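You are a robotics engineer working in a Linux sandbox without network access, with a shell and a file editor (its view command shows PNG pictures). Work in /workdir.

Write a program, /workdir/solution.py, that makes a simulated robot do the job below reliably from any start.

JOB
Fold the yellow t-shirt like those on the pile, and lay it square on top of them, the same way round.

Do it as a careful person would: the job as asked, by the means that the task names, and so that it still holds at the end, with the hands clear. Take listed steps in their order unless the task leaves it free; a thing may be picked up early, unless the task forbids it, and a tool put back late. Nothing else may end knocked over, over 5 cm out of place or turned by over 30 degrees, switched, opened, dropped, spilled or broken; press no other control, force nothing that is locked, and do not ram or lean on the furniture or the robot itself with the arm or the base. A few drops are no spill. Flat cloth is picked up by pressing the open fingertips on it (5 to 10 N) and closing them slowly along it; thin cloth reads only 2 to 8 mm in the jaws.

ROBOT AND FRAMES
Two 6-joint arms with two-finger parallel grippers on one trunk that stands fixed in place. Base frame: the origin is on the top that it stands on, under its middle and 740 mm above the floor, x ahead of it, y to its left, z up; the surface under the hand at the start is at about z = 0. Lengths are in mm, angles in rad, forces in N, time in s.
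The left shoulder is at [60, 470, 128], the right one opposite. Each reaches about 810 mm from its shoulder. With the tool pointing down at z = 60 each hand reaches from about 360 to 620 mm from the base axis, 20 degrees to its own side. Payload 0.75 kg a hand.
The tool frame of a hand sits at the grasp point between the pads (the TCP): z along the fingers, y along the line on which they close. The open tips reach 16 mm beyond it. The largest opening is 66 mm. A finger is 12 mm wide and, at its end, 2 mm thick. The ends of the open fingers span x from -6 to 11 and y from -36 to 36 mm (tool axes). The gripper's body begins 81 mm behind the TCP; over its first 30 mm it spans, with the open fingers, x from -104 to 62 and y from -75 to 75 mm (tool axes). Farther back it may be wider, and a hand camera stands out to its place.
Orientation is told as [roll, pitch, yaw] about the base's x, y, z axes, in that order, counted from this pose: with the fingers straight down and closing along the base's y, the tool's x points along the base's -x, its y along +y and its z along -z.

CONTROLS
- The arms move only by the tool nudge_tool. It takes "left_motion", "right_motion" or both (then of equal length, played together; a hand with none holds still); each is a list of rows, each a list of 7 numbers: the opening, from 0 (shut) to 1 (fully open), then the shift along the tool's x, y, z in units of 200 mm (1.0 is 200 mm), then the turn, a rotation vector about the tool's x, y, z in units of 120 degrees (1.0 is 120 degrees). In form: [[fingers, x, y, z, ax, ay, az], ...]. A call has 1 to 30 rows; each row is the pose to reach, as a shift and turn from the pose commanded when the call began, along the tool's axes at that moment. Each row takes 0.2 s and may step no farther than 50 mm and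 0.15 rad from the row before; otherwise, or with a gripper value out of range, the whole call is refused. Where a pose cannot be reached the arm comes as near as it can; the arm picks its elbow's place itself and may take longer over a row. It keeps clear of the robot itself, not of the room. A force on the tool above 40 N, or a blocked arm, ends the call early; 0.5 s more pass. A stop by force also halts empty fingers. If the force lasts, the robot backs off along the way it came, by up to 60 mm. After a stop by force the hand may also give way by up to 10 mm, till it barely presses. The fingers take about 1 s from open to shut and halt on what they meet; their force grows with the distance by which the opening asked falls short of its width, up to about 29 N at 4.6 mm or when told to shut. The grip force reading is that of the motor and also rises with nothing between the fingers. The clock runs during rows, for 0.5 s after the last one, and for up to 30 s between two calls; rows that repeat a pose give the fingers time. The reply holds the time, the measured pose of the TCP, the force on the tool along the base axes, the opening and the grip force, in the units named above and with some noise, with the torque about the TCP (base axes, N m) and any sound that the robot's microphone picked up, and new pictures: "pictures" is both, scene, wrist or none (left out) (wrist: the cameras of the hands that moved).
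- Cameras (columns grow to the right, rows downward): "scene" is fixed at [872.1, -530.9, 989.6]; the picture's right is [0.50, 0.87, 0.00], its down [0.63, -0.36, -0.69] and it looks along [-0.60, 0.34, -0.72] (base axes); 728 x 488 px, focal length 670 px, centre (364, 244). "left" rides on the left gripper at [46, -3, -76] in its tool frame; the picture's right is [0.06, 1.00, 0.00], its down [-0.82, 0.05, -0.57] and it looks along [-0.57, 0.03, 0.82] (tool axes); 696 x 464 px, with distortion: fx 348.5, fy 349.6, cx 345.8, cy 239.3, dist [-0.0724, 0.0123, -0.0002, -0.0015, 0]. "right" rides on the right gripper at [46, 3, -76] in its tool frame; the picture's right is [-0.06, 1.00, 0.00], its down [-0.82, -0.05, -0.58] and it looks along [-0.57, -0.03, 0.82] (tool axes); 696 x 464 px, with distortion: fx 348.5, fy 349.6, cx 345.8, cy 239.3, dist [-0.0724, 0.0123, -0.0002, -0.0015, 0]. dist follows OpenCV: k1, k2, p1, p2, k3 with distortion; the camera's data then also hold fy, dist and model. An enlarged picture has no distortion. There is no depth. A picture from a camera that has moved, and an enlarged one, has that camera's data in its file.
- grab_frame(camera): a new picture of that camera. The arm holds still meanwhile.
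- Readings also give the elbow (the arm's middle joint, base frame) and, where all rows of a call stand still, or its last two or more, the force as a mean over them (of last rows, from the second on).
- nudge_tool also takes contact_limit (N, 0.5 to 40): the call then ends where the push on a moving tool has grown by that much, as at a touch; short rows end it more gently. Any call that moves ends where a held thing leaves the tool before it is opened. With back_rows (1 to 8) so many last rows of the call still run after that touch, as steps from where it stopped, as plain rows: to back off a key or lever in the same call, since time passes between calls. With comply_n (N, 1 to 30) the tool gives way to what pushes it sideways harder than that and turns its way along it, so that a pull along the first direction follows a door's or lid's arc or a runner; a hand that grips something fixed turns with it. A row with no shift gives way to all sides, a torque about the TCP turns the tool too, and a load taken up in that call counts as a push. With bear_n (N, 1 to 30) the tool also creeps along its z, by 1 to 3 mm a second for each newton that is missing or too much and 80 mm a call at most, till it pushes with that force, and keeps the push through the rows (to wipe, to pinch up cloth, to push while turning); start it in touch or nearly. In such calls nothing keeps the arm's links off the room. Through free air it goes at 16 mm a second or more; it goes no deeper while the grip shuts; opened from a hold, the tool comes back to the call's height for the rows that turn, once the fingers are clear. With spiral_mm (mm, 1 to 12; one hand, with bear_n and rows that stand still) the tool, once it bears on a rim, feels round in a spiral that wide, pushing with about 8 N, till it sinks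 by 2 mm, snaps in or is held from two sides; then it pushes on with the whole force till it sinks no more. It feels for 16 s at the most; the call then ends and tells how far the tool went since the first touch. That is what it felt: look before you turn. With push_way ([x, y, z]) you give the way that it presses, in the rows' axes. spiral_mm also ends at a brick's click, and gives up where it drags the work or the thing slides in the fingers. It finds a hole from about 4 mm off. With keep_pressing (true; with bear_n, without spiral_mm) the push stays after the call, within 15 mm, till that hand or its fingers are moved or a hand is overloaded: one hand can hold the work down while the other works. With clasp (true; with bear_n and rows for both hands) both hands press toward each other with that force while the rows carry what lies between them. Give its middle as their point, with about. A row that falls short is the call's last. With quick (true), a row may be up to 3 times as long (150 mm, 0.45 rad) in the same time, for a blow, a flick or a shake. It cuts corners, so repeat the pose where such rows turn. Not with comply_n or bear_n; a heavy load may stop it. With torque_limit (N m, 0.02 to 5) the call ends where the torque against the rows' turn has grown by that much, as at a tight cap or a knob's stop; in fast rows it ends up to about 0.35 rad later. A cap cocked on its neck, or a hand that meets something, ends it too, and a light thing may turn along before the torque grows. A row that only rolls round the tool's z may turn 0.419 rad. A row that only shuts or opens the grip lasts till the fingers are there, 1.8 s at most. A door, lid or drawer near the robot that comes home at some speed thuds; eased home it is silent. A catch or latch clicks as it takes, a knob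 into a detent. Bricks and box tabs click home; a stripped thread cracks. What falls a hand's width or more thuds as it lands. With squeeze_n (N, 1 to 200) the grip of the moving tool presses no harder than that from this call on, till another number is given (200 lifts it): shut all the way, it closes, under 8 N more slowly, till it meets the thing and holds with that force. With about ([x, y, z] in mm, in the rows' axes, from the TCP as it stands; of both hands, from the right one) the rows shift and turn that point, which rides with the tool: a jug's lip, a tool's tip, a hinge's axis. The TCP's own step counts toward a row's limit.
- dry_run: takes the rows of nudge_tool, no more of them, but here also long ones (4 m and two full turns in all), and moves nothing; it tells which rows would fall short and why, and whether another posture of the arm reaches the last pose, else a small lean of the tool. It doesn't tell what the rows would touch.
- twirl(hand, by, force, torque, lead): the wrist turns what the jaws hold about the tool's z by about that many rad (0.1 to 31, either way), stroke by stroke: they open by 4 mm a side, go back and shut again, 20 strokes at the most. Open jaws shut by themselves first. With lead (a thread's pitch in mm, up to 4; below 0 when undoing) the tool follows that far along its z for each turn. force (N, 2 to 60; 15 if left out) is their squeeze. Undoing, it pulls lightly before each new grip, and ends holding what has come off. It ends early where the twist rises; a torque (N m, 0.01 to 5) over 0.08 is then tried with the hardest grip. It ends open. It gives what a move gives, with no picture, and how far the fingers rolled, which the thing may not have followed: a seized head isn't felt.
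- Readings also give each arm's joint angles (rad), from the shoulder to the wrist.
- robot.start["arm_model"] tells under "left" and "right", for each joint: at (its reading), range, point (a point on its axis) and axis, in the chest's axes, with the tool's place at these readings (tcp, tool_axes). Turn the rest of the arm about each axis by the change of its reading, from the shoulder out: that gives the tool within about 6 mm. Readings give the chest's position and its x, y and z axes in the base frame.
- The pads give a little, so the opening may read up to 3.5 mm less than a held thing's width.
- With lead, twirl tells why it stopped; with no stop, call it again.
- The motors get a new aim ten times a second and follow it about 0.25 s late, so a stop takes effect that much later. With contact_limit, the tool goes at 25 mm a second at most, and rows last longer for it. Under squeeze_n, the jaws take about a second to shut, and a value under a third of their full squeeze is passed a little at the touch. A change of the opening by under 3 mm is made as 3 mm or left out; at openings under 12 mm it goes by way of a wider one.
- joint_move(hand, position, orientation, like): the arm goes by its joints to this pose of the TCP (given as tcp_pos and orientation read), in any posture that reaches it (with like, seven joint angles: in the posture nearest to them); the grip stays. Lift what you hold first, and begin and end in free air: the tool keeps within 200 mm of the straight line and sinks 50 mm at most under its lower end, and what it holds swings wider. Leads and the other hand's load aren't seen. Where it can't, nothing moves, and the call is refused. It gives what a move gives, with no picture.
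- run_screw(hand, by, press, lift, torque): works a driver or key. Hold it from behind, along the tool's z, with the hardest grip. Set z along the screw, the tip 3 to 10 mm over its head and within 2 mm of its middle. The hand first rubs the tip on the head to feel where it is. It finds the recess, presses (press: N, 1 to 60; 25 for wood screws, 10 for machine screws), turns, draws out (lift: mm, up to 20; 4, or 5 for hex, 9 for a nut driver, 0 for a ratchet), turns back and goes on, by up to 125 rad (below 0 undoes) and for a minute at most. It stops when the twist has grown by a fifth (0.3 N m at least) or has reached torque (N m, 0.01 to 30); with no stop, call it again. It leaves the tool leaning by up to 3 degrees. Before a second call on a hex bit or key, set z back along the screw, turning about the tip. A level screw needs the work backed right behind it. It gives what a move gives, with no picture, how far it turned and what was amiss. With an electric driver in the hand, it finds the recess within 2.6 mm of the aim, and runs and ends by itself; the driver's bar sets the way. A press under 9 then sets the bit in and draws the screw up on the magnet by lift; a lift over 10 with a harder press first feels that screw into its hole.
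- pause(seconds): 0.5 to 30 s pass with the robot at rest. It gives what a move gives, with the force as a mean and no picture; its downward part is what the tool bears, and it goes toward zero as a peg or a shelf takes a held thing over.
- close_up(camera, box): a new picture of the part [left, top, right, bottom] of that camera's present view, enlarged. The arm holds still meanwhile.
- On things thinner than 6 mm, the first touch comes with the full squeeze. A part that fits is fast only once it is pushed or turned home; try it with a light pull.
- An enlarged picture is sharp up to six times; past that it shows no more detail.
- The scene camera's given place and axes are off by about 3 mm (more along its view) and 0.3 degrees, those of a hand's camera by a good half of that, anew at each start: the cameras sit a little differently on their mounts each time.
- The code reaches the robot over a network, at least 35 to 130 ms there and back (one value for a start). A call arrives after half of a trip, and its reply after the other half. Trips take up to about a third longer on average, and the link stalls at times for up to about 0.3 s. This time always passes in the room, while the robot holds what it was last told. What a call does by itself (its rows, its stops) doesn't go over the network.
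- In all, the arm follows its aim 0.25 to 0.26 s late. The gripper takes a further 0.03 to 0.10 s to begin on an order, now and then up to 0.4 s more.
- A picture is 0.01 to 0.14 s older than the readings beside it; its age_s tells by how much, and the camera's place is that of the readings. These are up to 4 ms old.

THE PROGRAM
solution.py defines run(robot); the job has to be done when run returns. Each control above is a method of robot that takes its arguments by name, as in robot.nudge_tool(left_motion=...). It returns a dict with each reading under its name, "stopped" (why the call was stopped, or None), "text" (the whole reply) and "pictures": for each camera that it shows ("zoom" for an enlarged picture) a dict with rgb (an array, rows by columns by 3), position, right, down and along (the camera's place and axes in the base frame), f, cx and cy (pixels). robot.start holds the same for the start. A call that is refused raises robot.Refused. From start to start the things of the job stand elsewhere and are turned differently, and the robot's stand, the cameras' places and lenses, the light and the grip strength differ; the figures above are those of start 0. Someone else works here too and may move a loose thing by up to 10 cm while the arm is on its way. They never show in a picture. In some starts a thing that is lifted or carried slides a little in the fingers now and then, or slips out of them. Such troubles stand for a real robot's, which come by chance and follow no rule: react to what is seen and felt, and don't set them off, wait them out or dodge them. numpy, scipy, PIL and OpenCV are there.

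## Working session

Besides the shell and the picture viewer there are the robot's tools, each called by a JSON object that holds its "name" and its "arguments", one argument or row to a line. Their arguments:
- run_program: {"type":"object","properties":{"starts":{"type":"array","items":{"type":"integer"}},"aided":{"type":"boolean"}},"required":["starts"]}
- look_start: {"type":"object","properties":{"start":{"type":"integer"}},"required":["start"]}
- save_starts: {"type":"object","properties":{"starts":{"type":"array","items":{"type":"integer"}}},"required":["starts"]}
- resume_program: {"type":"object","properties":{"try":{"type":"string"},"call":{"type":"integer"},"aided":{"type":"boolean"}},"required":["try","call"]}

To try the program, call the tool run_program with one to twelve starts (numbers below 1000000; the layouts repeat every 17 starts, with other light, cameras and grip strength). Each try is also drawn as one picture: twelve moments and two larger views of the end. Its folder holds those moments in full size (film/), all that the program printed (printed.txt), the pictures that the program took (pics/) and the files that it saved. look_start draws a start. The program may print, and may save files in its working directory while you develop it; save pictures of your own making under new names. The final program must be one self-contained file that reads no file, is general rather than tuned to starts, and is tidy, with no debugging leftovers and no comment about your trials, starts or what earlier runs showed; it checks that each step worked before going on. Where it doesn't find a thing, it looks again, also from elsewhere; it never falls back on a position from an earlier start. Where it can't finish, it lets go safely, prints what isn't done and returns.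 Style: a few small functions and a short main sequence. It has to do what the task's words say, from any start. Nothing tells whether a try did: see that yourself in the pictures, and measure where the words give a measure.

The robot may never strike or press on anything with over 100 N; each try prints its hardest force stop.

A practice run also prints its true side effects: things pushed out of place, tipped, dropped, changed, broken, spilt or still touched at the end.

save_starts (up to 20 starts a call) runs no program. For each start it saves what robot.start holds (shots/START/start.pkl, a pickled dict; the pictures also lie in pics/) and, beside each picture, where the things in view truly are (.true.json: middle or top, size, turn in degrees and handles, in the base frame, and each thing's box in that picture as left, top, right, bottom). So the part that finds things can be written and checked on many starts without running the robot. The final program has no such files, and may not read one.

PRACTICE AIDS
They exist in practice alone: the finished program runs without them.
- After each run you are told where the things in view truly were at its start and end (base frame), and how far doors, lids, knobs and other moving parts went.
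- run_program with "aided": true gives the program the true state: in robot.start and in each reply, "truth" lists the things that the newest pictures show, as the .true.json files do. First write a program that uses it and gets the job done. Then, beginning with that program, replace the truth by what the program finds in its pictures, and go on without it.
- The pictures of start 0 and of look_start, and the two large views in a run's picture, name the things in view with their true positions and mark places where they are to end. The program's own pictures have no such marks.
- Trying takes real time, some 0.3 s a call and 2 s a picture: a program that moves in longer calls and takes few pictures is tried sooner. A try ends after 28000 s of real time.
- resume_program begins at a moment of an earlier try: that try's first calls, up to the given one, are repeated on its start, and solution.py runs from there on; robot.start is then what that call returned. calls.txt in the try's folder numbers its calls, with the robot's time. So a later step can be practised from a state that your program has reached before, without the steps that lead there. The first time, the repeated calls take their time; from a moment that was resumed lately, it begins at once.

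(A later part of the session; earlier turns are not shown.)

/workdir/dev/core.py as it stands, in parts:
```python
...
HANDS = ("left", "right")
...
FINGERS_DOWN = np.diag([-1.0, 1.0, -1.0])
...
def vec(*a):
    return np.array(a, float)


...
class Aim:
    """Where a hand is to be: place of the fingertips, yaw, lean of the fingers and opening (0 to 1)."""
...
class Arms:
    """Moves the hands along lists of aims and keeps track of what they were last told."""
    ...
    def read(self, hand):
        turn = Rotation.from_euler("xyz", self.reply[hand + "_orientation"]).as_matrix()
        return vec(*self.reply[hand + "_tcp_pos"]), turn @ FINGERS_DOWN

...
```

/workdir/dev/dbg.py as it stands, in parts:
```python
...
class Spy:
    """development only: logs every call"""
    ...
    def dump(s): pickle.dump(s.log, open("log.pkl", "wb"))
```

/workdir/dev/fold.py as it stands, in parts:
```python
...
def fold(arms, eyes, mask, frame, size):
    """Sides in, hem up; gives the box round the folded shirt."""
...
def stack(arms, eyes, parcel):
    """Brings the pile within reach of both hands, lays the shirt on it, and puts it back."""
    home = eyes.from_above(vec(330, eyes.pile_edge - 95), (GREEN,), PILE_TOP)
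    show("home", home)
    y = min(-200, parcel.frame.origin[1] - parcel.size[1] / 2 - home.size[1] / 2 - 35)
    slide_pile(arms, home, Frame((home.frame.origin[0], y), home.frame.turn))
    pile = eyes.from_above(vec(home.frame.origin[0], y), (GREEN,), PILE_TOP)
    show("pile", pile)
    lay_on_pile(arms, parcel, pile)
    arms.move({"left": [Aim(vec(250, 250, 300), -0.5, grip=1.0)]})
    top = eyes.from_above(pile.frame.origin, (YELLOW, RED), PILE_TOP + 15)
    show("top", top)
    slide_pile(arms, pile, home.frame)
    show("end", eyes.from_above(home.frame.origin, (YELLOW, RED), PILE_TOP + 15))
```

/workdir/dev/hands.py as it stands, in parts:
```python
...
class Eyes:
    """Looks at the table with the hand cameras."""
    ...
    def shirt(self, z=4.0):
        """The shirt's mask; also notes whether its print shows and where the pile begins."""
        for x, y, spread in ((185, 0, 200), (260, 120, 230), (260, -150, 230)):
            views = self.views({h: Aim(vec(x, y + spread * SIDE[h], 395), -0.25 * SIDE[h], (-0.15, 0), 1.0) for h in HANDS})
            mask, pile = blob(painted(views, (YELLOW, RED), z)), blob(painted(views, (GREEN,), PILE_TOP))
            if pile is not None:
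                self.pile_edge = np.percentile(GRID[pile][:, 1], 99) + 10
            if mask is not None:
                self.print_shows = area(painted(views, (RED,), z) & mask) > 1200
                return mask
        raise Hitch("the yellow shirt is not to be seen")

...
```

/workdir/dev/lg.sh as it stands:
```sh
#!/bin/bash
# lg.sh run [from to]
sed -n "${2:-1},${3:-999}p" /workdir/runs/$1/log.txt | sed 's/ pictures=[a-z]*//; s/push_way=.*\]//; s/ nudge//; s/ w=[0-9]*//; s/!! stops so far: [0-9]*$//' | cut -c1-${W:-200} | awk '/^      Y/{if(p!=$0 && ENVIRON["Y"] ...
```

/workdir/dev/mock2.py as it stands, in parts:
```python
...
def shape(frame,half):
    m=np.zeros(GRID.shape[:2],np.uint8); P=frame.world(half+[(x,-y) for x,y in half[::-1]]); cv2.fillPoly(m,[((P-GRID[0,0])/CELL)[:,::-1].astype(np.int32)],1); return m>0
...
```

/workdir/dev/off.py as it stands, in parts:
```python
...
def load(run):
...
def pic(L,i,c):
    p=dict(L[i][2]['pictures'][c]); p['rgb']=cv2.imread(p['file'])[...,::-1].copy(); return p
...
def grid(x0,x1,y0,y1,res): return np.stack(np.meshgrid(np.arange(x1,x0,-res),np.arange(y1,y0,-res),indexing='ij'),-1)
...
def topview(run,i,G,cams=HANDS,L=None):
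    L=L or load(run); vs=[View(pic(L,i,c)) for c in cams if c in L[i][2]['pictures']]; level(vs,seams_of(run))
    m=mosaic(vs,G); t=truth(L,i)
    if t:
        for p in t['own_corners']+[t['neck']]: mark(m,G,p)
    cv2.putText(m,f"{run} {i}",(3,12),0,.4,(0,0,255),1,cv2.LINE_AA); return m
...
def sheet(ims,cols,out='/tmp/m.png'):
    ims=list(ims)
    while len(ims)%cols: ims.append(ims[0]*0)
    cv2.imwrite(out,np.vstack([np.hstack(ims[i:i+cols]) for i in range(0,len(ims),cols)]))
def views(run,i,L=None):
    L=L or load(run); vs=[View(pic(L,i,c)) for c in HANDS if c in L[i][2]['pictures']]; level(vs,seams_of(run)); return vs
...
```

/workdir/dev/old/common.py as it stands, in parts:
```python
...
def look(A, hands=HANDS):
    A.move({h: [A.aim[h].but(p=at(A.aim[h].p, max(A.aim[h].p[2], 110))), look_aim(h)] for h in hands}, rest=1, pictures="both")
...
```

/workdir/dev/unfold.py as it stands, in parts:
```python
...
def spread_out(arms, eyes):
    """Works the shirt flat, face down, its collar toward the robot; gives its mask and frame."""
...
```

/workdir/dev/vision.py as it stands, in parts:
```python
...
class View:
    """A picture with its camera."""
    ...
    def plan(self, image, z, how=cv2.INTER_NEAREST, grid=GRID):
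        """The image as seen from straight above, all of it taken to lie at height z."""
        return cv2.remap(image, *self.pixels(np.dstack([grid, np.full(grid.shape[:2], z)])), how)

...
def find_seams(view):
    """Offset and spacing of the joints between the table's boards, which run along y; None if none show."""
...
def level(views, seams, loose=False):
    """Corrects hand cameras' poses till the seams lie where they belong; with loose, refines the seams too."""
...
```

```bash
cd /workdir/dev; grep "##" ../runs/022_start9/log.txt; ./lg.sh 022_start9 | tail -32 | cut -c1-110; cat > look.py <<'EOF'
exec(open('/workdir/dev/off.py').read())
def surveys(L): return [i for i,(n,kw,r) in enumerate(L) if i and kw.get('pictures')=='wrist' and len(r['pictures'])==2]
def aboves(L): return [i for i,(n,kw,r) in enumerate(L) if i and kw.get('pictures')=='wrist' and len(r['pictures'])==1]
def above(run,i,L,z=55,res=1.0,half=160):
    v=views(run,i,L)[0]; p=vec(*L[i][2]['right_tcp_pos']); G=grid(p[0]-half-8,p[0]+half-8,p[1]-half,p[1]+half,res); n=int(2*half/res)
    return v.plan(v.rgb,z,cv2.INTER_LINEAR,G)[:n,:n,::-1].copy()
EOF
rm -f /tmp/m.png; python3 - <<'EOF'
exec(open('/workdir/dev/look.py').read())
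run='022_start9'; L=load(run); G=grid(150,690,-270,270,1.6875)
ims=[topview(run,i,G,L=L)[:320,:320] for i in surveys(L)[1:]]+[above(run,i,L) for i in aboves(L)][-4:]
ii=[i for i in range(1,len(L)) if 'scene' in L[i][2]['pictures']]
ims+=[cv2.resize(pic(L,i,'scene')['rgb'][60:400,260:600,::-1],(320,320)) for i in ii[-2:]]
ims.append(cv2.resize(cv2.imread(sorted(glob.glob(f'/workdir/runs/{run}/film/*.png'))[-1]),(320,320)))
sheet(ims,5)
EOF
```

```text
## [634.19824746   6.05251284] 0.00053531342878095
## strip [431.  13.] [426. 176.] 0.02 0.99 10
## parcel [328.   9.] [214. 188.] 0.0 0.99 7
## home [ 315. -334.] [204. 172.] 0.03 0.99 7
## pile [ 313. -202.] [204. 173.] 0.12 0.99 8
## top [ 313. -204.] [220. 185.] 0.21 0.97 11
## end [ 326. -336.] [220. 186.] 0.16 0.97 9
31 t=256.0 | r17 [322, -214, 305] F[-6, -4, -6] g65.7/0
## pile [ 313. -202.] [204. 173.] 0.12 0.99 8
32 t=259.8 | l14 [425, 92, 57] F[1, 0, 2] g51.3/0 | r14 [426, -71, 62] F[0, 0, 2] g49.8/0
33 t=260.7 | l1 [423, 93, 28] F[1, 0, 3] g51.3/0 | r1 [424, -72, 31] F[0, 1, 3] g49.8/0
      Y [[258, -41, 38], [272, 48, 50], [283, 25, 16], [310, -13, 9], [228, -8, 2]] open 0.25 top 56
34 t=262.3 | l2 [424, 92, 25] F[1, 0, 7] g48.6/1 bear_n=6
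      Y [[259, -41, 38], [274, 49, 51], [284, 26, 16], [311, -13, 9], [228, -8, 2]] open 0.25 top 57
35 t=263.4 | r2 [425, -71, 26] F[0, 0, 4] g49.8/0 bear_n=6
      Y [[259, -41, 38], [274, 48, 51], [284, 26, 16], [311, -13, 9], [228, -8, 2]] open 0.25 top 57
36 t=265.6 | l1 [423, 91, 24] F[2, -2, 7] g3.9/33 | r1 [423, -70, 25] F[-1, 0, 3] g4.8/33
      Y [[269, -46, 35], [288, 58, 53], [294, 30, 21], [317, -13, 13], [234, -5, 2]] open 0.24 top 58
37 t=270.5 | l21 [416, -93, 293] F[-8, 9, -6] g3.6/33 | r21 [439, -268, 301] F[-7, 0, -6] g4.8/33
      Y [[434, -266, 99], [385, -127, 116], [411, -169, 148], [419, -211, 143], [441, -179, 83]] open 0.09 top
38 t=274.4 | l16 [232, -124, 77] F[2, -3, 2] g3.9/33 | r16 [249, -293, 76] F[5, 2, 0] g4.8/33
      Y [[411, -273, 49], [344, -131, 52], [347, -182, 48], [371, -229, 53], [418, -177, 43]] open 0.26 top 90
39 t=276.1 | l1 [231, -124, 76] F[1, -2, 1] g39.9/0 | r1 [249, -293, 76] F[-1, -2, 0] g39.9/0
      Y [[412, -273, 48], [345, -131, 51], [348, -182, 47], [371, -229, 53], [419, -177, 43]] open 0.27 top 89
40 t=277.2 | l2 [201, -128, 72] F[2, -3, -1] g39.9/0 | r2 [223, -294, 78] F[5, 3, -1] g39.9/0
      Y [[411, -274, 50], [345, -131, 51], [348, -182, 48], [370, -230, 53], [418, -180, 43]] open 0.28 top 85
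41 t=278.3 | l2 [200, -91, 137] F[2, -8, 0] g39.9/0 | r2 [217, -336, 142] F[1, 0, -4] g39.9/0
      Y [[411, -274, 48], [345, -131, 51], [348, -182, 48], [370, -230, 53], [419, -179, 43]] open 0.28 top 86
42 t=280.7 | l9 [247, 253, 310] F[0, 0, -3] g65.7/0
43 t=284.6 | r15 [316, -210, 308] F[-6, -3, -4] g63.6/0
## top [ 313. -204.] [220. 185.] 0.21 0.97 11
44 t=288.4 | r15 [300, -70, 53] F[1, 0, 2] g63.6/0
45 t=289.3 | r1 [298, -76, 26] F[0, 1, 2] g63.6/0
46 t=291.5 | r8 [309, -233, 17] F[4, 5, 0] g63.6/0
      Y [[420, -411, 48], [364, -262, 50], [363, -316, 47], [382, -365, 52], [435, -317, 43]] open 0.28 top 85
47 t=292.4 | r1 [310, -206, 28] F[-3, -5, 0] g63.6/0
      Y [[420, -411, 48], [365, -263, 49], [363, -316, 47], [382, -365, 52], [435, -317, 43]] open 0.28 top 85
48 t=296.3 | r16 [321, -339, 296] F[1, 0, -3] g63.6/0
## end [ 326. -336.] [220. 186.] 0.16 0.97 9
```

View /tmp/m.png

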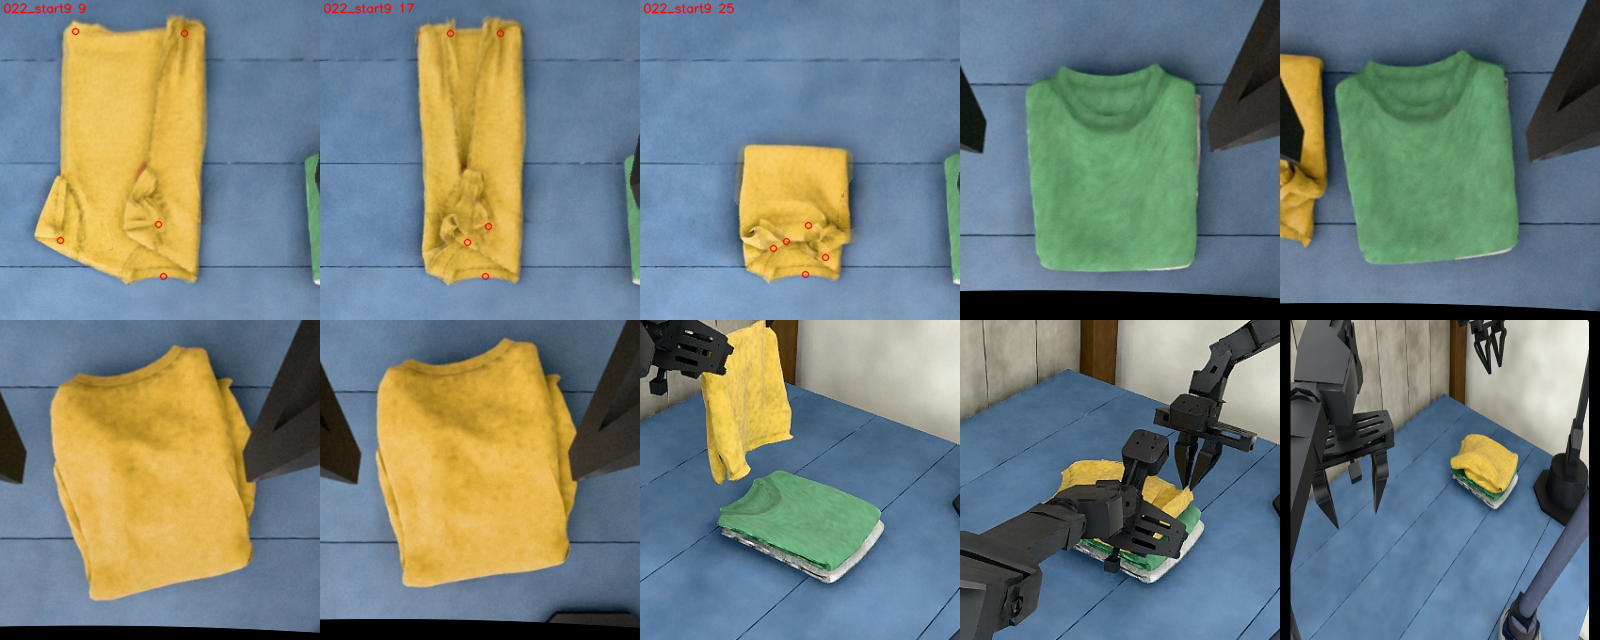

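```bash
cd /workdir/dev
ls ../runs/022_start9/film; rm -f /tmp/m.png; python3 - <<'EOF'
exec(open('/workdir/dev/look.py').read())
run='022_start9'; L=load(run)
f=cv2.imread(f'/workdir/runs/{run}/film.png'); print(f.shape)
a=f[-f.shape[1]*488//728//2-5:]; a=cv2.resize(a,(1400,a.shape[0]*1400//a.shape[1]))
ii=surveys(L); ims=[]
for i in ii[2:]:
    ims.append(topview(run,i,grid(190,450,-120,140,0.745),L=L)[:349,:350])
ims.append(topview(run,ii[2],grid(430,690,-120,140,0.745),L=L)[:349,:350])
ims.append(topview(run,ii[0],grid(430,690,-200,60,0.745),L=L)[:349,:350])
b=np.hstack(ims); b=cv2.resize(b,(1400,349))
cv2.imwrite('/tmp/m.png',np.vstack([a,b]))
EOF
```

```text
00_170s.png
01_174s.png
02_184s.png
03_204s.png
04_214s.png
05_226s.png
06_237s.png
07_251s.png
08_266s.png
09_274s.png
10_289s.png
11_296s.png
(1000, 1280, 3)
```

View /tmp/m.png

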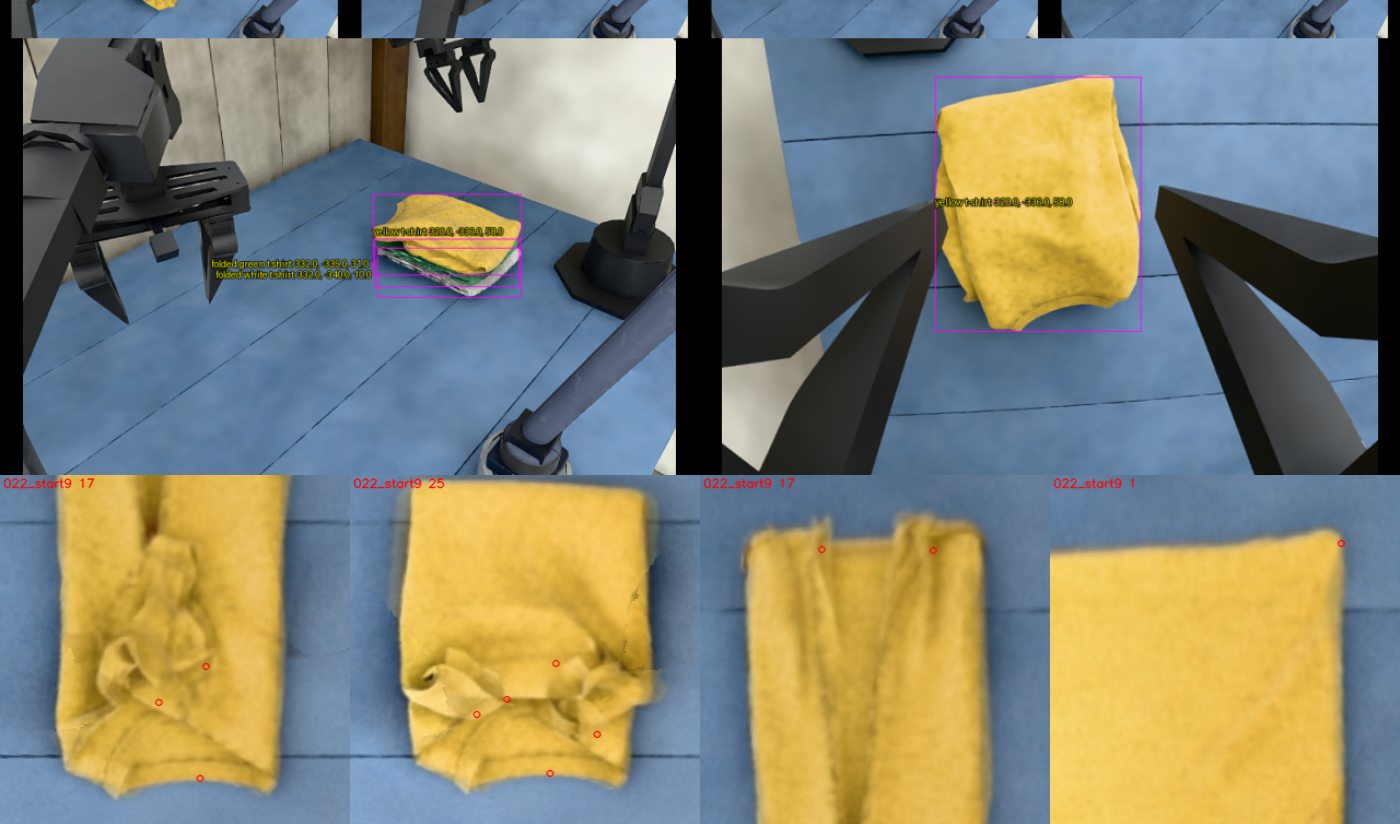

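```bash
cd /workdir/dev; sed -i 's/(GREEN,), PILE_TOP)/(GREEN,), PILE_TOP - 14)/g; s/PILE_TOP + 15)/PILE_TOP + 8)/g' hands.py fold.py; cat > f2.py <<'EOF'
ROUNDS = 7
def run(robot):
    S = Spy(robot); arms = Arms(S)
    try:
        eyes = Eyes(arms); print(eyes.seams)
        mask, frame = spread_out(arms, eyes)
        parcel = fold(arms, eyes, mask, frame, vec(218, 185))
        stack(arms, eyes, parcel)
    except Hitch as h: print("END", h)
    finally: S.dump()
EOF
./b.sh core.py vision.py shapes.py hands.py unfold.py fold.py dbg.py f2.py; python3 - <<'EOF'
exec(open('/workdir/dev/off.py').read())
import json
for s in range(17):
    d=pickle.load(open(f'/workdir/shots/{s}/start.pkl','rb')); se=find_seams(View(d['pictures']['scene']))
    T={t['name'][:12]:t['centre'][:2] for c in ('scene','left','right') for t in json.load(open(f'/workdir/shots/{s}/pics/000_{c}.true.json'))['things']}
    print(s,se,level([View(d['pictures'][c]) for c in HANDS],se,True),T.get('yellow t-shi'),T.get('folded green'),d['left_tcp_pos'],d['right_tcp_pos'])
EOF
```

```text
built
0 [ 69.1 175. ] [ 68.  174.2] [262.0, -155.0] [321.0, -485.0] [288.1, 14.8, 224.9] [386.5, -410.6, 260.2]
1 [115.3 176. ] [117.1 174.5] [349.0, 70.0] [371.0, -285.0] [330.7, 255.9, 271.8] [339.9, -95.6, 225.5]
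2 [ 63.7 174.5] [ 68.6 173.7] [309.0, -148.0] [321.0, -485.0] [288.8, 2.4, 225.3] [310.4, -343.7, 304.7]
3 [ 64.8 177.5] [ 66.6 175. ] [286.0, -7.0] [321.0, -335.0] [323.9, 139.5, 226.4] [278.9, -73.9, 265.2]
4 [ 64.2 176. ] [ 69.8 174.5] [271.0, -46.0] [321.0, -385.0] [332.9, 115.4, 254.2] [310.6, -167.1, 226.7]
5 [ 60. 174.] [ 66.1 174.1] [363.0, -119.0] [321.0, -485.0] [287.9, 21.4, 225.0] [370.6, -370.3, 255.9]
6 [ 65.2 174. ] [ 71.6 173. ] [347.0, 53.0] [321.0, -335.0] [367.8, 197.7, 226.1] [322.4, -142.5, 226.2]
7 [ 62.7 176.5] [ 67.2 175.2] [311.0, -46.0] [321.0, -335.0] [361.8, 207.6, 226.8] [337.4, -103.1, 249.3]
8 [120.6 176. ] [121.9 174.9] [348.0, -79.0] [371.0, -485.0] [351.6, 33.5, 227.9] [283.1, -308.4, 315.1]
9 [ 64.1 175.5] [ 65.6 175.8] [260.0, 65.0] [321.0, -335.0] [298.9, 188.9, 289.7] [276.1, -84.9, 270.5]
10 [ 65.2 174. ] [ 69.1 173.3] [296.0, -108.0] [321.0, -435.0] [287.1, 24.3, 224.8] [342.6, -238.1, 226.8]
11 [115.  175.5] [117.2 173.5] [339.0, -167.0] [371.0, -485.0] [288.0, 12.6, 224.8] [280.0, -216.3, 324.9]
12 [123.  174.5] [118.  175.9] [381.0, -156.0] [371.0, -485.0] [395.2, 470.8, 203.2] [293.5, -298.5, 350.8]
13 [ 60.4 175. ] [ 67.5 173.5] [367.0, -168.0] [321.0, -485.0] [396.6, 470.5, 273.1] [379.1, -401.4, 278.6]
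14 [ 65. 178.] [ 71.3 176.5] [329.0, -153.0] [321.0, -485.0] [396.3, 470.0, 248.7] [395.9, -402.6, 255.3]
15 [ 61.4 178. ] [ 67.9 175.3] [313.0, 64.0] [321.0, -335.0] [317.3, 154.0, 225.9] [337.5, -100.9, 225.6]
16 [ 66.4 177. ] [ 66.  176.7] [386.0, -5.0] [321.0, -335.0] [314.2, 161.7, 283.4] [323.1, -141.0, 226.0]
```

{"name": "run_program", "arguments": {
  "starts": [0,1,2,3,4,5,6,7,8,10,11,12],
  "aided": true
}}

```text
start 0: the program ran to its end; ended at 310 s after 125 calls; force stops 0; side effects: child tee is still touched; picture: runs/023_start0/film.png
truly, at the start (base frame, mm): yellow t-shirt middle [262.0, -155.0, 22.0], its own corners (two of the hem, then the upper outer ends) [[236.0, -204.0, 3.0], [261.0, -148.0, 2.0], [325.0, -184.0, 1.0], [156.0, -91.0, 2.0]], the middle of its top edge [276.0, -99.0, 2.0], 22% lying open; folded green t-shirt middle [321.0, -485.0, 31.0], turned -89.0 degrees; folded white t-shirt middle [320.0, -493.0, 10.0], turned -91.0 degrees
truly, at the end (base frame, mm): yellow t-shirt middle [369.0, 32.0, 7.0], its own corners (two of the hem, then the upper outer ends) [[589.0, 150.0, 13.0], [588.0, -61.0, 16.0], [262.0, -62.0, 33.0], [273.0, 133.0, 24.0]], the middle of its top edge [176.0, 6.0, 2.0], 66% lying open; wicker basket middle [590.0, 380.0, 35.0], turned -6.0 degrees

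start 1: the program ran to its end; ended at 303 s after 115 calls; force stops 0; side effects: child tee is still touched; picture: runs/023_start1/film.png
truly, at the start (base frame, mm): yellow t-shirt middle [349.0, 70.0, 22.0], its own corners (two of the hem, then the upper outer ends) [[330.0, 18.0, 3.0], [348.0, 77.0, 2.0], [416.0, 49.0, 1.0], [237.0, 121.0, 2.0]], the middle of its top edge [357.0, 127.0, 2.0], 22% lying open; folded green t-shirt middle [371.0, -285.0, 31.0], turned -89.0 degrees; folded white t-shirt middle [370.0, -293.0, 10.0], turned -91.0 degrees
truly, at the end (base frame, mm): yellow t-shirt middle [394.0, 12.0, 5.0], its own corners (two of the hem, then the upper outer ends) [[579.0, 194.0, 20.0], [538.0, -86.0, 13.0], [323.0, -144.0, 11.0], [229.0, 158.0, 17.0]], the middle of its top edge [211.0, -29.0, 2.0], 82% lying open; folded green t-shirt middle [371.0, -285.0, 31.0], turned -89.0 degrees; folded white t-shirt middle [370.0, -293.0, 10.0], turned -91.0 degrees; wicker basket middle [640.0, 580.0, 35.0], turned -6.0 degrees

start 2: the program ran to its end; ended at 189 s after 78 calls; force stops 0; side effects: none; picture: runs/023_start2/film.png
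truly, at the start (base frame, mm): yellow t-shirt middle [309.0, -148.0, 22.0], its own corners (two of the hem, then the upper outer ends) [[260.0, -175.0, 3.0], [313.0, -142.0, 2.0], [346.0, -208.0, 1.0], [258.0, -36.0, 2.0]], the middle of its top edge [353.0, -110.0, 2.0], 22% lying open; folded green t-shirt middle [321.0, -485.0, 31.0], turned -89.0 degrees; folded white t-shirt middle [320.0, -493.0, 10.0], turned -91.0 degrees
truly, at the end (base frame, mm): yellow t-shirt middle [371.0, -5.0, 4.0], its own corners (two of the hem, then the upper outer ends) [[598.0, 138.0, 22.0], [582.0, -171.0, 17.0], [244.0, -230.0, 6.0], [296.0, 219.0, 14.0]], the middle of its top edge [172.0, 6.0, 2.0], 95% lying open; wicker basket middle [590.0, 380.0, 35.0], turned -6.0 degrees; folded green t-shirt middle [321.0, -485.0, 31.0], turned -89.0 degrees; folded white t-shirt middle [320.0, -493.0, 10.0], turned -91.0 degrees

start 3: the program ran to its end; ended at 352 s after 139 calls; force stops 0; side effects: tee pile was pushed out of place; child tee is still touched; picture: runs/023_start3/film.png
truly, at the start (base frame, mm): yellow t-shirt middle [286.0, -7.0, 22.0], its own corners (two of the hem, then the upper outer ends) [[253.0, -51.0, 3.0], [287.0, 0.0, 2.0], [344.0, -47.0, 1.0], [194.0, 74.0, 2.0]], the middle of its top edge [310.0, 45.0, 2.0], 22% lying open; folded green t-shirt middle [321.0, -335.0, 31.0], turned -89.0 degrees; folded white t-shirt middle [320.0, -343.0, 10.0], turned -91.0 degrees
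truly, at the end (base frame, mm): yellow t-shirt middle [308.0, 10.0, 15.0], its own corners (two of the hem, then the upper outer ends) [[240.0, 60.0, 34.0], [228.0, -72.0, 32.0], [309.0, -129.0, 20.0], [244.0, 60.0, 20.0]], the middle of its top edge [175.0, 11.0, 2.0], 32% lying open; folded green t-shirt middle [321.0, -236.0, 31.0], turned -87.0 degrees; folded white t-shirt middle [322.0, -240.0, 10.0], turned -89.0 degrees

start 4: the program ran to its end; ended at 213 s after 82 calls; force stops 0; side effects: child tee is still touched; picture: runs/023_start4/film.png
truly, at the start (base frame, mm): yellow t-shirt middle [271.0, -46.0, 22.0], its own corners (two of the hem, then the upper outer ends) [[220.0, -70.0, 3.0], [275.0, -40.0, 2.0], [304.0, -108.0, 1.0], [227.0, 69.0, 2.0]], the middle of its top edge [317.0, -11.0, 2.0], 22% lying open; folded green t-shirt middle [321.0, -385.0, 31.0], turned -89.0 degrees; folded white t-shirt middle [320.0, -393.0, 10.0], turned -91.0 degrees
truly, at the end (base frame, mm): yellow t-shirt middle [366.0, 4.0, 8.0], its own corners (two of the hem, then the upper outer ends) [[585.0, 118.0, 9.0], [561.0, -70.0, 25.0], [255.0, -78.0, 9.0], [284.0, 176.0, 4.0]], the middle of its top edge [165.0, 4.0, 2.0], 73% lying open; wicker basket middle [590.0, 480.0, 35.0], turned -6.0 degrees

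start 5: the program ran to its end; ended at 223 s after 90 calls; force stops 0; side effects: child tee is still touched; picture: runs/023_start5/film.png
truly, at the start (base frame, mm): yellow t-shirt middle [363.0, -119.0, 22.0], its own corners (two of the hem, then the upper outer ends) [[333.0, -166.0, 3.0], [363.0, -112.0, 2.0], [424.0, -153.0, 1.0], [264.0, -46.0, 2.0]], the middle of its top edge [383.0, -64.0, 2.0], 22% lying open; folded green t-shirt middle [321.0, -485.0, 31.0], turned -89.0 degrees
truly, at the end (base frame, mm): yellow t-shirt middle [407.0, -13.0, 10.0], its own corners (two of the hem, then the upper outer ends) [[321.0, 168.0, 6.0], [211.0, 58.0, 2.0], [315.0, -208.0, 10.0], [500.0, 78.0, 17.0]], the middle of its top edge [557.0, -152.0, 14.0], 70% lying open; wicker basket middle [590.0, 380.0, 35.0], turned -6.0 degrees; folded green t-shirt middle [321.0, -485.0, 31.0], turned -89.0 degrees; folded white t-shirt middle [320.0, -493.0, 10.0], turned -91.0 degrees

start 6: the program ran to its end; ended at 233 s after 86 calls; force stops 0; side effects: child tee is still touched; picture: runs/023_start6/film.png
truly, at the start (base frame, mm): yellow t-shirt middle [347.0, 53.0, 22.0], its own corners (two of the hem, then the upper outer ends) [[308.0, 13.0, 3.0], [349.0, 60.0, 2.0], [400.0, 7.0, 1.0], [266.0, 145.0, 2.0]], the middle of its top edge [378.0, 102.0, 2.0], 22% lying open; folded green t-shirt middle [321.0, -335.0, 31.0], turned -89.0 degrees; folded white t-shirt middle [320.0, -343.0, 10.0], turned -91.0 degrees
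truly, at the end (base frame, mm): yellow t-shirt middle [376.0, -17.0, 5.0], its own corners (two of the hem, then the upper outer ends) [[594.0, -155.0, 2.0], [576.0, 147.0, 4.0], [248.0, 205.0, 2.0], [294.0, -161.0, 1.0]], the middle of its top edge [181.0, -35.0, 2.0], 93% lying open; folded green t-shirt middle [313.0, -341.0, 31.0], turned -90.0 degrees; folded white t-shirt middle [319.0, -345.0, 10.0], turned -91.0 degrees; wicker basket middle [590.0, 530.0, 35.0], turned -6.0 degrees

start 7: the program ran to its end; ended at 285 s after 116 calls; force stops 0; side effects: none; picture: runs/023_start7/film.png
truly, at the start (base frame, mm): yellow t-shirt middle [311.0, -46.0, 22.0], its own corners (two of the hem, then the upper outer ends) [[278.0, -91.0, 3.0], [311.0, -39.0, 2.0], [369.0, -84.0, 1.0], [216.0, 33.0, 2.0]], the middle of its top edge [333.0, 7.0, 2.0], 21% lying open; folded green t-shirt middle [321.0, -335.0, 31.0], turned -89.0 degrees; folded white t-shirt middle [320.0, -343.0, 10.0], turned -91.0 degrees; wicker basket middle [590.0, 530.0, 35.0], turned -6.0 degrees
truly, at the end (base frame, mm): yellow t-shirt middle [361.0, 1.0, 7.0], its own corners (two of the hem, then the upper outer ends) [[571.0, 145.0, 8.0], [587.0, -133.0, 2.0], [254.0, -150.0, 1.0], [259.0, 143.0, 1.0]], the middle of its top edge [159.0, -18.0, 7.0], 85% lying open; folded green t-shirt middle [321.0, -335.0, 31.0], turned -89.0 degrees; folded white t-shirt middle [320.0, -343.0, 10.0], turned -91.0 degrees; wicker basket middle [590.0, 530.0, 35.0], turned -6.0 degrees

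start 8: the program ran to its end; ended at 202 s after 80 calls; force stops 0; side effects: none; picture: runs/023_start8/film.png
truly, at the start (base frame, mm): yellow t-shirt middle [348.0, -79.0, 22.0], its own corners (two of the hem, then the upper outer ends) [[302.0, -110.0, 3.0], [351.0, -72.0, 2.0], [390.0, -135.0, 1.0], [287.0, 28.0, 2.0]], the middle of its top edge [388.0, -37.0, 2.0], 22% lying open; folded green t-shirt middle [371.0, -485.0, 31.0], turned -89.0 degrees; folded white t-shirt middle [370.0, -493.0, 10.0], turned -91.0 degrees
truly, at the end (base frame, mm): yellow t-shirt middle [474.0, -29.0, 6.0], its own corners (two of the hem, then the upper outer ends) [[282.0, 85.0, 2.0], [317.0, -193.0, 9.0], [495.0, -249.0, 9.0], [557.0, 230.0, 14.0]], the middle of its top edge [452.0, -3.0, 6.0], 67% lying open; wicker basket middle [640.0, 380.0, 35.0], turned -6.0 degrees; folded green t-shirt middle [371.0, -485.0, 31.0], turned -89.0 degrees; folded white t-shirt middle [370.0, -493.0, 10.0], turned -91.0 degrees

start 10: the program ran to its end; ended at 276 s after 104 calls; force stops 0; side effects: child tee is still touched; picture: runs/023_start10/film.png
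truly, at the start (base frame, mm): yellow t-shirt middle [296.0, -108.0, 22.0], its own corners (two of the hem, then the upper outer ends) [[258.0, -149.0, 3.0], [297.0, -101.0, 2.0], [350.0, -152.0, 1.0], [211.0, -19.0, 2.0]], the middle of its top edge [324.0, -58.0, 2.0], 22% lying open; folded green t-shirt middle [321.0, -435.0, 31.0], turned -89.0 degrees; folded white t-shirt middle [320.0, -443.0, 10.0], turned -91.0 degrees
truly, at the end (base frame, mm): yellow t-shirt middle [370.0, 49.0, 11.0], its own corners (two of the hem, then the upper outer ends) [[200.0, -68.0, 2.0], [498.0, -73.0, 2.0], [521.0, 102.0, 1.0], [191.0, 127.0, 2.0]], the middle of its top edge [412.0, 165.0, 2.0], 57% lying open; folded green t-shirt middle [321.0, -435.0, 31.0], turned -89.0 degrees; folded white t-shirt middle [320.0, -443.0, 10.0], turned -91.0 degrees

start 11: the program ran to its end; ended at 253 s after 100 calls; force stops 0; side effects: none; picture: runs/023_start11/film.png
truly, at the start (base frame, mm): yellow t-shirt middle [339.0, -167.0, 22.0], its own corners (two of the hem, then the upper outer ends) [[305.0, -211.0, 3.0], [340.0, -160.0, 2.0], [397.0, -207.0, 1.0], [247.0, -85.0, 2.0]], the middle of its top edge [364.0, -115.0, 2.0], 21% lying open; folded green t-shirt middle [371.0, -485.0, 31.0], turned -89.0 degrees; folded white t-shirt middle [370.0, -493.0, 10.0], turned -91.0 degrees
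truly, at the end (base frame, mm): yellow t-shirt middle [358.0, -3.0, 6.0], its own corners (two of the hem, then the upper outer ends) [[571.0, 161.0, 2.0], [574.0, -120.0, 16.0], [217.0, -160.0, 19.0], [264.0, 166.0, 1.0]], the middle of its top edge [162.0, -2.0, 2.0], 84% lying open; wicker basket middle [640.0, 380.0, 35.0], turned -6.0 degrees; folded green t-shirt middle [371.0, -485.0, 31.0], turned -89.0 degrees; folded white t-shirt middle [370.0, -493.0, 10.0], turned -91.0 degrees

start 12: the program ran to its end; ended at 200 s after 76 calls; force stops 0; side effects: none; picture: runs/023_start12/film.png
truly, at the start (base frame, mm): yellow t-shirt middle [381.0, -156.0, 22.0], its own corners (two of the hem, then the upper outer ends) [[336.0, -189.0, 3.0], [384.0, -149.0, 2.0], [425.0, -210.0, 1.0], [314.0, -52.0, 2.0]], the middle of its top edge [419.0, -112.0, 2.0], 22% lying open; wicker basket middle [640.0, 380.0, 35.0], turned -6.0 degrees; folded green t-shirt middle [371.0, -485.0, 31.0], turned -89.0 degrees; folded white t-shirt middle [370.0, -493.0, 10.0], turned -91.0 degrees
truly, at the end (base frame, mm): yellow t-shirt middle [364.0, 32.0, 8.0], its own corners (two of the hem, then the upper outer ends) [[569.0, -101.0, 11.0], [524.0, 148.0, 22.0], [267.0, 241.0, 2.0], [295.0, -125.0, 8.0]], the middle of its top edge [186.0, 29.0, 2.0], 78% lying open; wicker basket middle [640.0, 380.0, 35.0], turned -6.0 degrees; folded green t-shirt middle [371.0, -485.0, 31.0], turned -89.0 degrees; folded white t-shirt middle [370.0, -493.0, 10.0], turned -91.0 degrees
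```

```bash
cd /workdir/dev; cat > sum.sh <<'EOF'
#!/bin/bash
for d in $(ls -d /workdir/runs/$1_start* | sort -V); do echo -n "${d##*start}: "; grep "^##" $d/log.txt | sed 's/^## //; s/Taking.*likeness /h/; s/Taut at /T/; s/ mm//; s/bare \([0-9.]*\) collar \([0-9]*\) stray \([0-9]*\) print \(.\).*/| \1,\2,\3\4/; s/Trying again: /!/; s/  */ /g' | tail -n +2 | cut -c1-${W:-70} | tr '\n' ' '; echo; done
EOF
chmod +x sum.sh; ./sum.sh 023
cat > strip.py <<'EOF'
exec(open('/workdir/dev/look.py').read())
import re
G=grid(110,690,-310,310,float(os.environ.get('R',3.4))); rows=[]; N=int(os.environ.get('N',8)); F=int(os.environ.get('F',0))
for s in sys.argv[2:]:
    run=f'{sys.argv[1]}_start{s}'; L=load(run); row=[]
    for i in surveys(L)[F:F+N]:
        m=topview(run,i,G,L=L); m[:14,:130]=0; cv2.putText(m,f'{s}:{i}',(3,11),0,.4,(255,255,255),1,cv2.LINE_AA)
        j=next((j for j in range(i+1,min(i+8,len(L))) if 'bear_n' in L[j][1]),None)
        if j:
            for h,c in zip(HANDS,((255,0,0),(0,120,0))):
                r=L[j][2]; ax=Rotation.from_euler('xyz',r[h+'_orientation']).as_matrix()@FINGERS_DOWN
                cv2.circle(m,px(G,vec(*r[h+'_tcp_pos'])+16*ax[:,2]),2,c,-1)
        row.append(m)
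    rows+=row+[np.zeros((*G.shape[:2],3),np.uint8)]*(N-len(row))
sheet(rows,N)
EOF
rm -f /tmp/m.png; python3 strip.py 023 0 1 2 3 4 5
```

```text
0: | 0.644,53,0F h0.00 T404 | 0.202,35,0F h0.39 T382 | 0.087,52,6804T h0.95 T321 | 0.005,22,0T h0.97 T325 | 0.007,22,0F h0.99 T318 | 0.007,22,0F h1.00 T318 | 0.002,11,0F END a pinch missed the cloth 
1: | 0.637,53,0F h0.00 !a pinch missed the cloth | 0.645,53,0F h0.00 T407 | 0.201,35,0F h0.46 T359 | 0.082,52,8676T h1.00 T319 | 0.005,17,0T h0.97 T318 | 0.033,35,0F h1.00 T316 | 0.051,32,0F h1.00 T318 END the shirt would not lie flat 
2: | 0.644,53,0F h0.00 T374 | 0.108,53,720T h0.88 T303 | 0.419,53,0F h0.00 !a pinch missed the cloth | 0.408,53,0F h0.00 T445 | 0.111,53,6084T h1.00 !a pinch missed the cloth | 0.114,53,6012T h1.00 !a pinch missed the cloth | 0.113,53,5760T h1.00 T322 END the shirt would not lie flat 
3: | 0.644,53,0F h0.00 T412 | 0.193,31,0F h0.53 T368 | 0.083,45,11520T h0.92 T314 | 0.009,19,0T h0.83 !a pinch missed the cloth | 0.014,19,0T h0.74 T304 | 0.029,40,0F h0.93 T306 | 0.008,14,0F strip [383. 7.] [414. 212.] 0.0 0.95 27 parcel [288. 1.] [231. 225.] 0.0 0.91 19 home [ 316. -333.] [212. 178.] 0.03 0.99 7 pile [ 316. -233.] [212. 179.] 0.07 0.99 8 END a pinch missed the cloth 
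4: | 0.630,53,0F h0.00 T431 | 0.297,53,432F h1.00 T313 | 0.109,52,216F h0.98 T361 | 0.119,53,4248T h1.00 !a pinch missed the cloth | 0.122,53,5868T h0.94 T310 | 0.000,8,0F END a pinch missed the cloth 
5: | 0.641,53,0F h0.00 !a pinch missed the cloth | 0.642,53,0F h0.00 T526 !a hand fell short | 0.682,53,0F h0.00 T226 | 0.168,53,540F h0.00 !a pinch missed the cloth | 0.167,53,360F h0.00 T238 | 0.111,52,648T h0.00 T363 | 0.152,42,6048F h0.00 T249 END the shirt would not lie flat 
6: | 0.650,53,0F h0.00 !a pinch missed the cloth | 0.645,53,0F h0.00 T405 | 0.221,35,0F h0.31 !a pinch missed the cloth | 0.214,35,0F h0.66 T370 | 0.088,52,4896T h0.98 T322 | 0.005,8,0T h1.00 !a pinch missed the cloth | 0.002,9,0T h0.99 !a pinch missed the cloth END the shirt would not lie flat 
7: | 0.643,53,0F h0.00 T413 | 0.209,35,0F h0.27 T346 | 0.082,52,9432T h1.00 T310 | 0.010,25,0T h1.00 T291 | 0.015,25,0F h1.00 T323 | 0.015,26,0F h1.00 !a pinch missed the cloth | 0.021,29,0F h1.00 T327 END the shirt would not lie flat 
8: | 0.635,53,0F h0.00 !a pinch missed the cloth | 0.637,53,0F h0.00 T184 | 0.413,53,0F h0.00 T355 | 0.101,45,7884T h0.00 T375 !stopped in row 10 (right hand): the held thing left the tool; the com | 0.361,52,0F h0.00 !a pinch missed the cloth | 0.360,52,0F h0.36 !a pinch missed the cloth | 0.365,53,0F h0.00 T450 END the shirt would not lie flat 
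10: | 0.642,53,0F h0.00 T402 | 0.198,38,0F h0.63 T380 | 0.077,52,8964T h0.94 T328 | 0.000,7,0T h1.00 !a pinch missed the cloth | 0.217,53,0F h1.00 !a pinch missed the cloth | 0.220,52,0F h1.00 !a pinch missed the cloth | 0.217,53,0F h1.00 !a pinch missed the cloth END the shirt would not lie flat 
11: | 0.639,53,0F h0.00 !a pinch missed the cloth | 0.643,53,0F h0.00 T407 | 0.200,35,0F h0.49 T363 | 0.090,52,3888T h0.70 T377 | 0.099,53,6696F h1.00 !a pinch missed the cloth | 0.100,53,7308F h0.31 T355 | 0.106,53,1188T h1.00 T326 END the shirt would not lie flat 
12: | 0.632,53,0F h0.00 !a pinch missed the cloth | 0.634,53,0F h0.00 !a pinch missed the cloth | 0.632,53,0F h0.00 !a pinch missed the cloth | 0.636,53,0F h0.00 T343 | 0.143,35,0T h0.40 T366 | 0.106,52,2484F h0.31 !a pinch missed the cloth | 0.107,52,2412F h1.00 T304 END the shirt would not lie flat 
```

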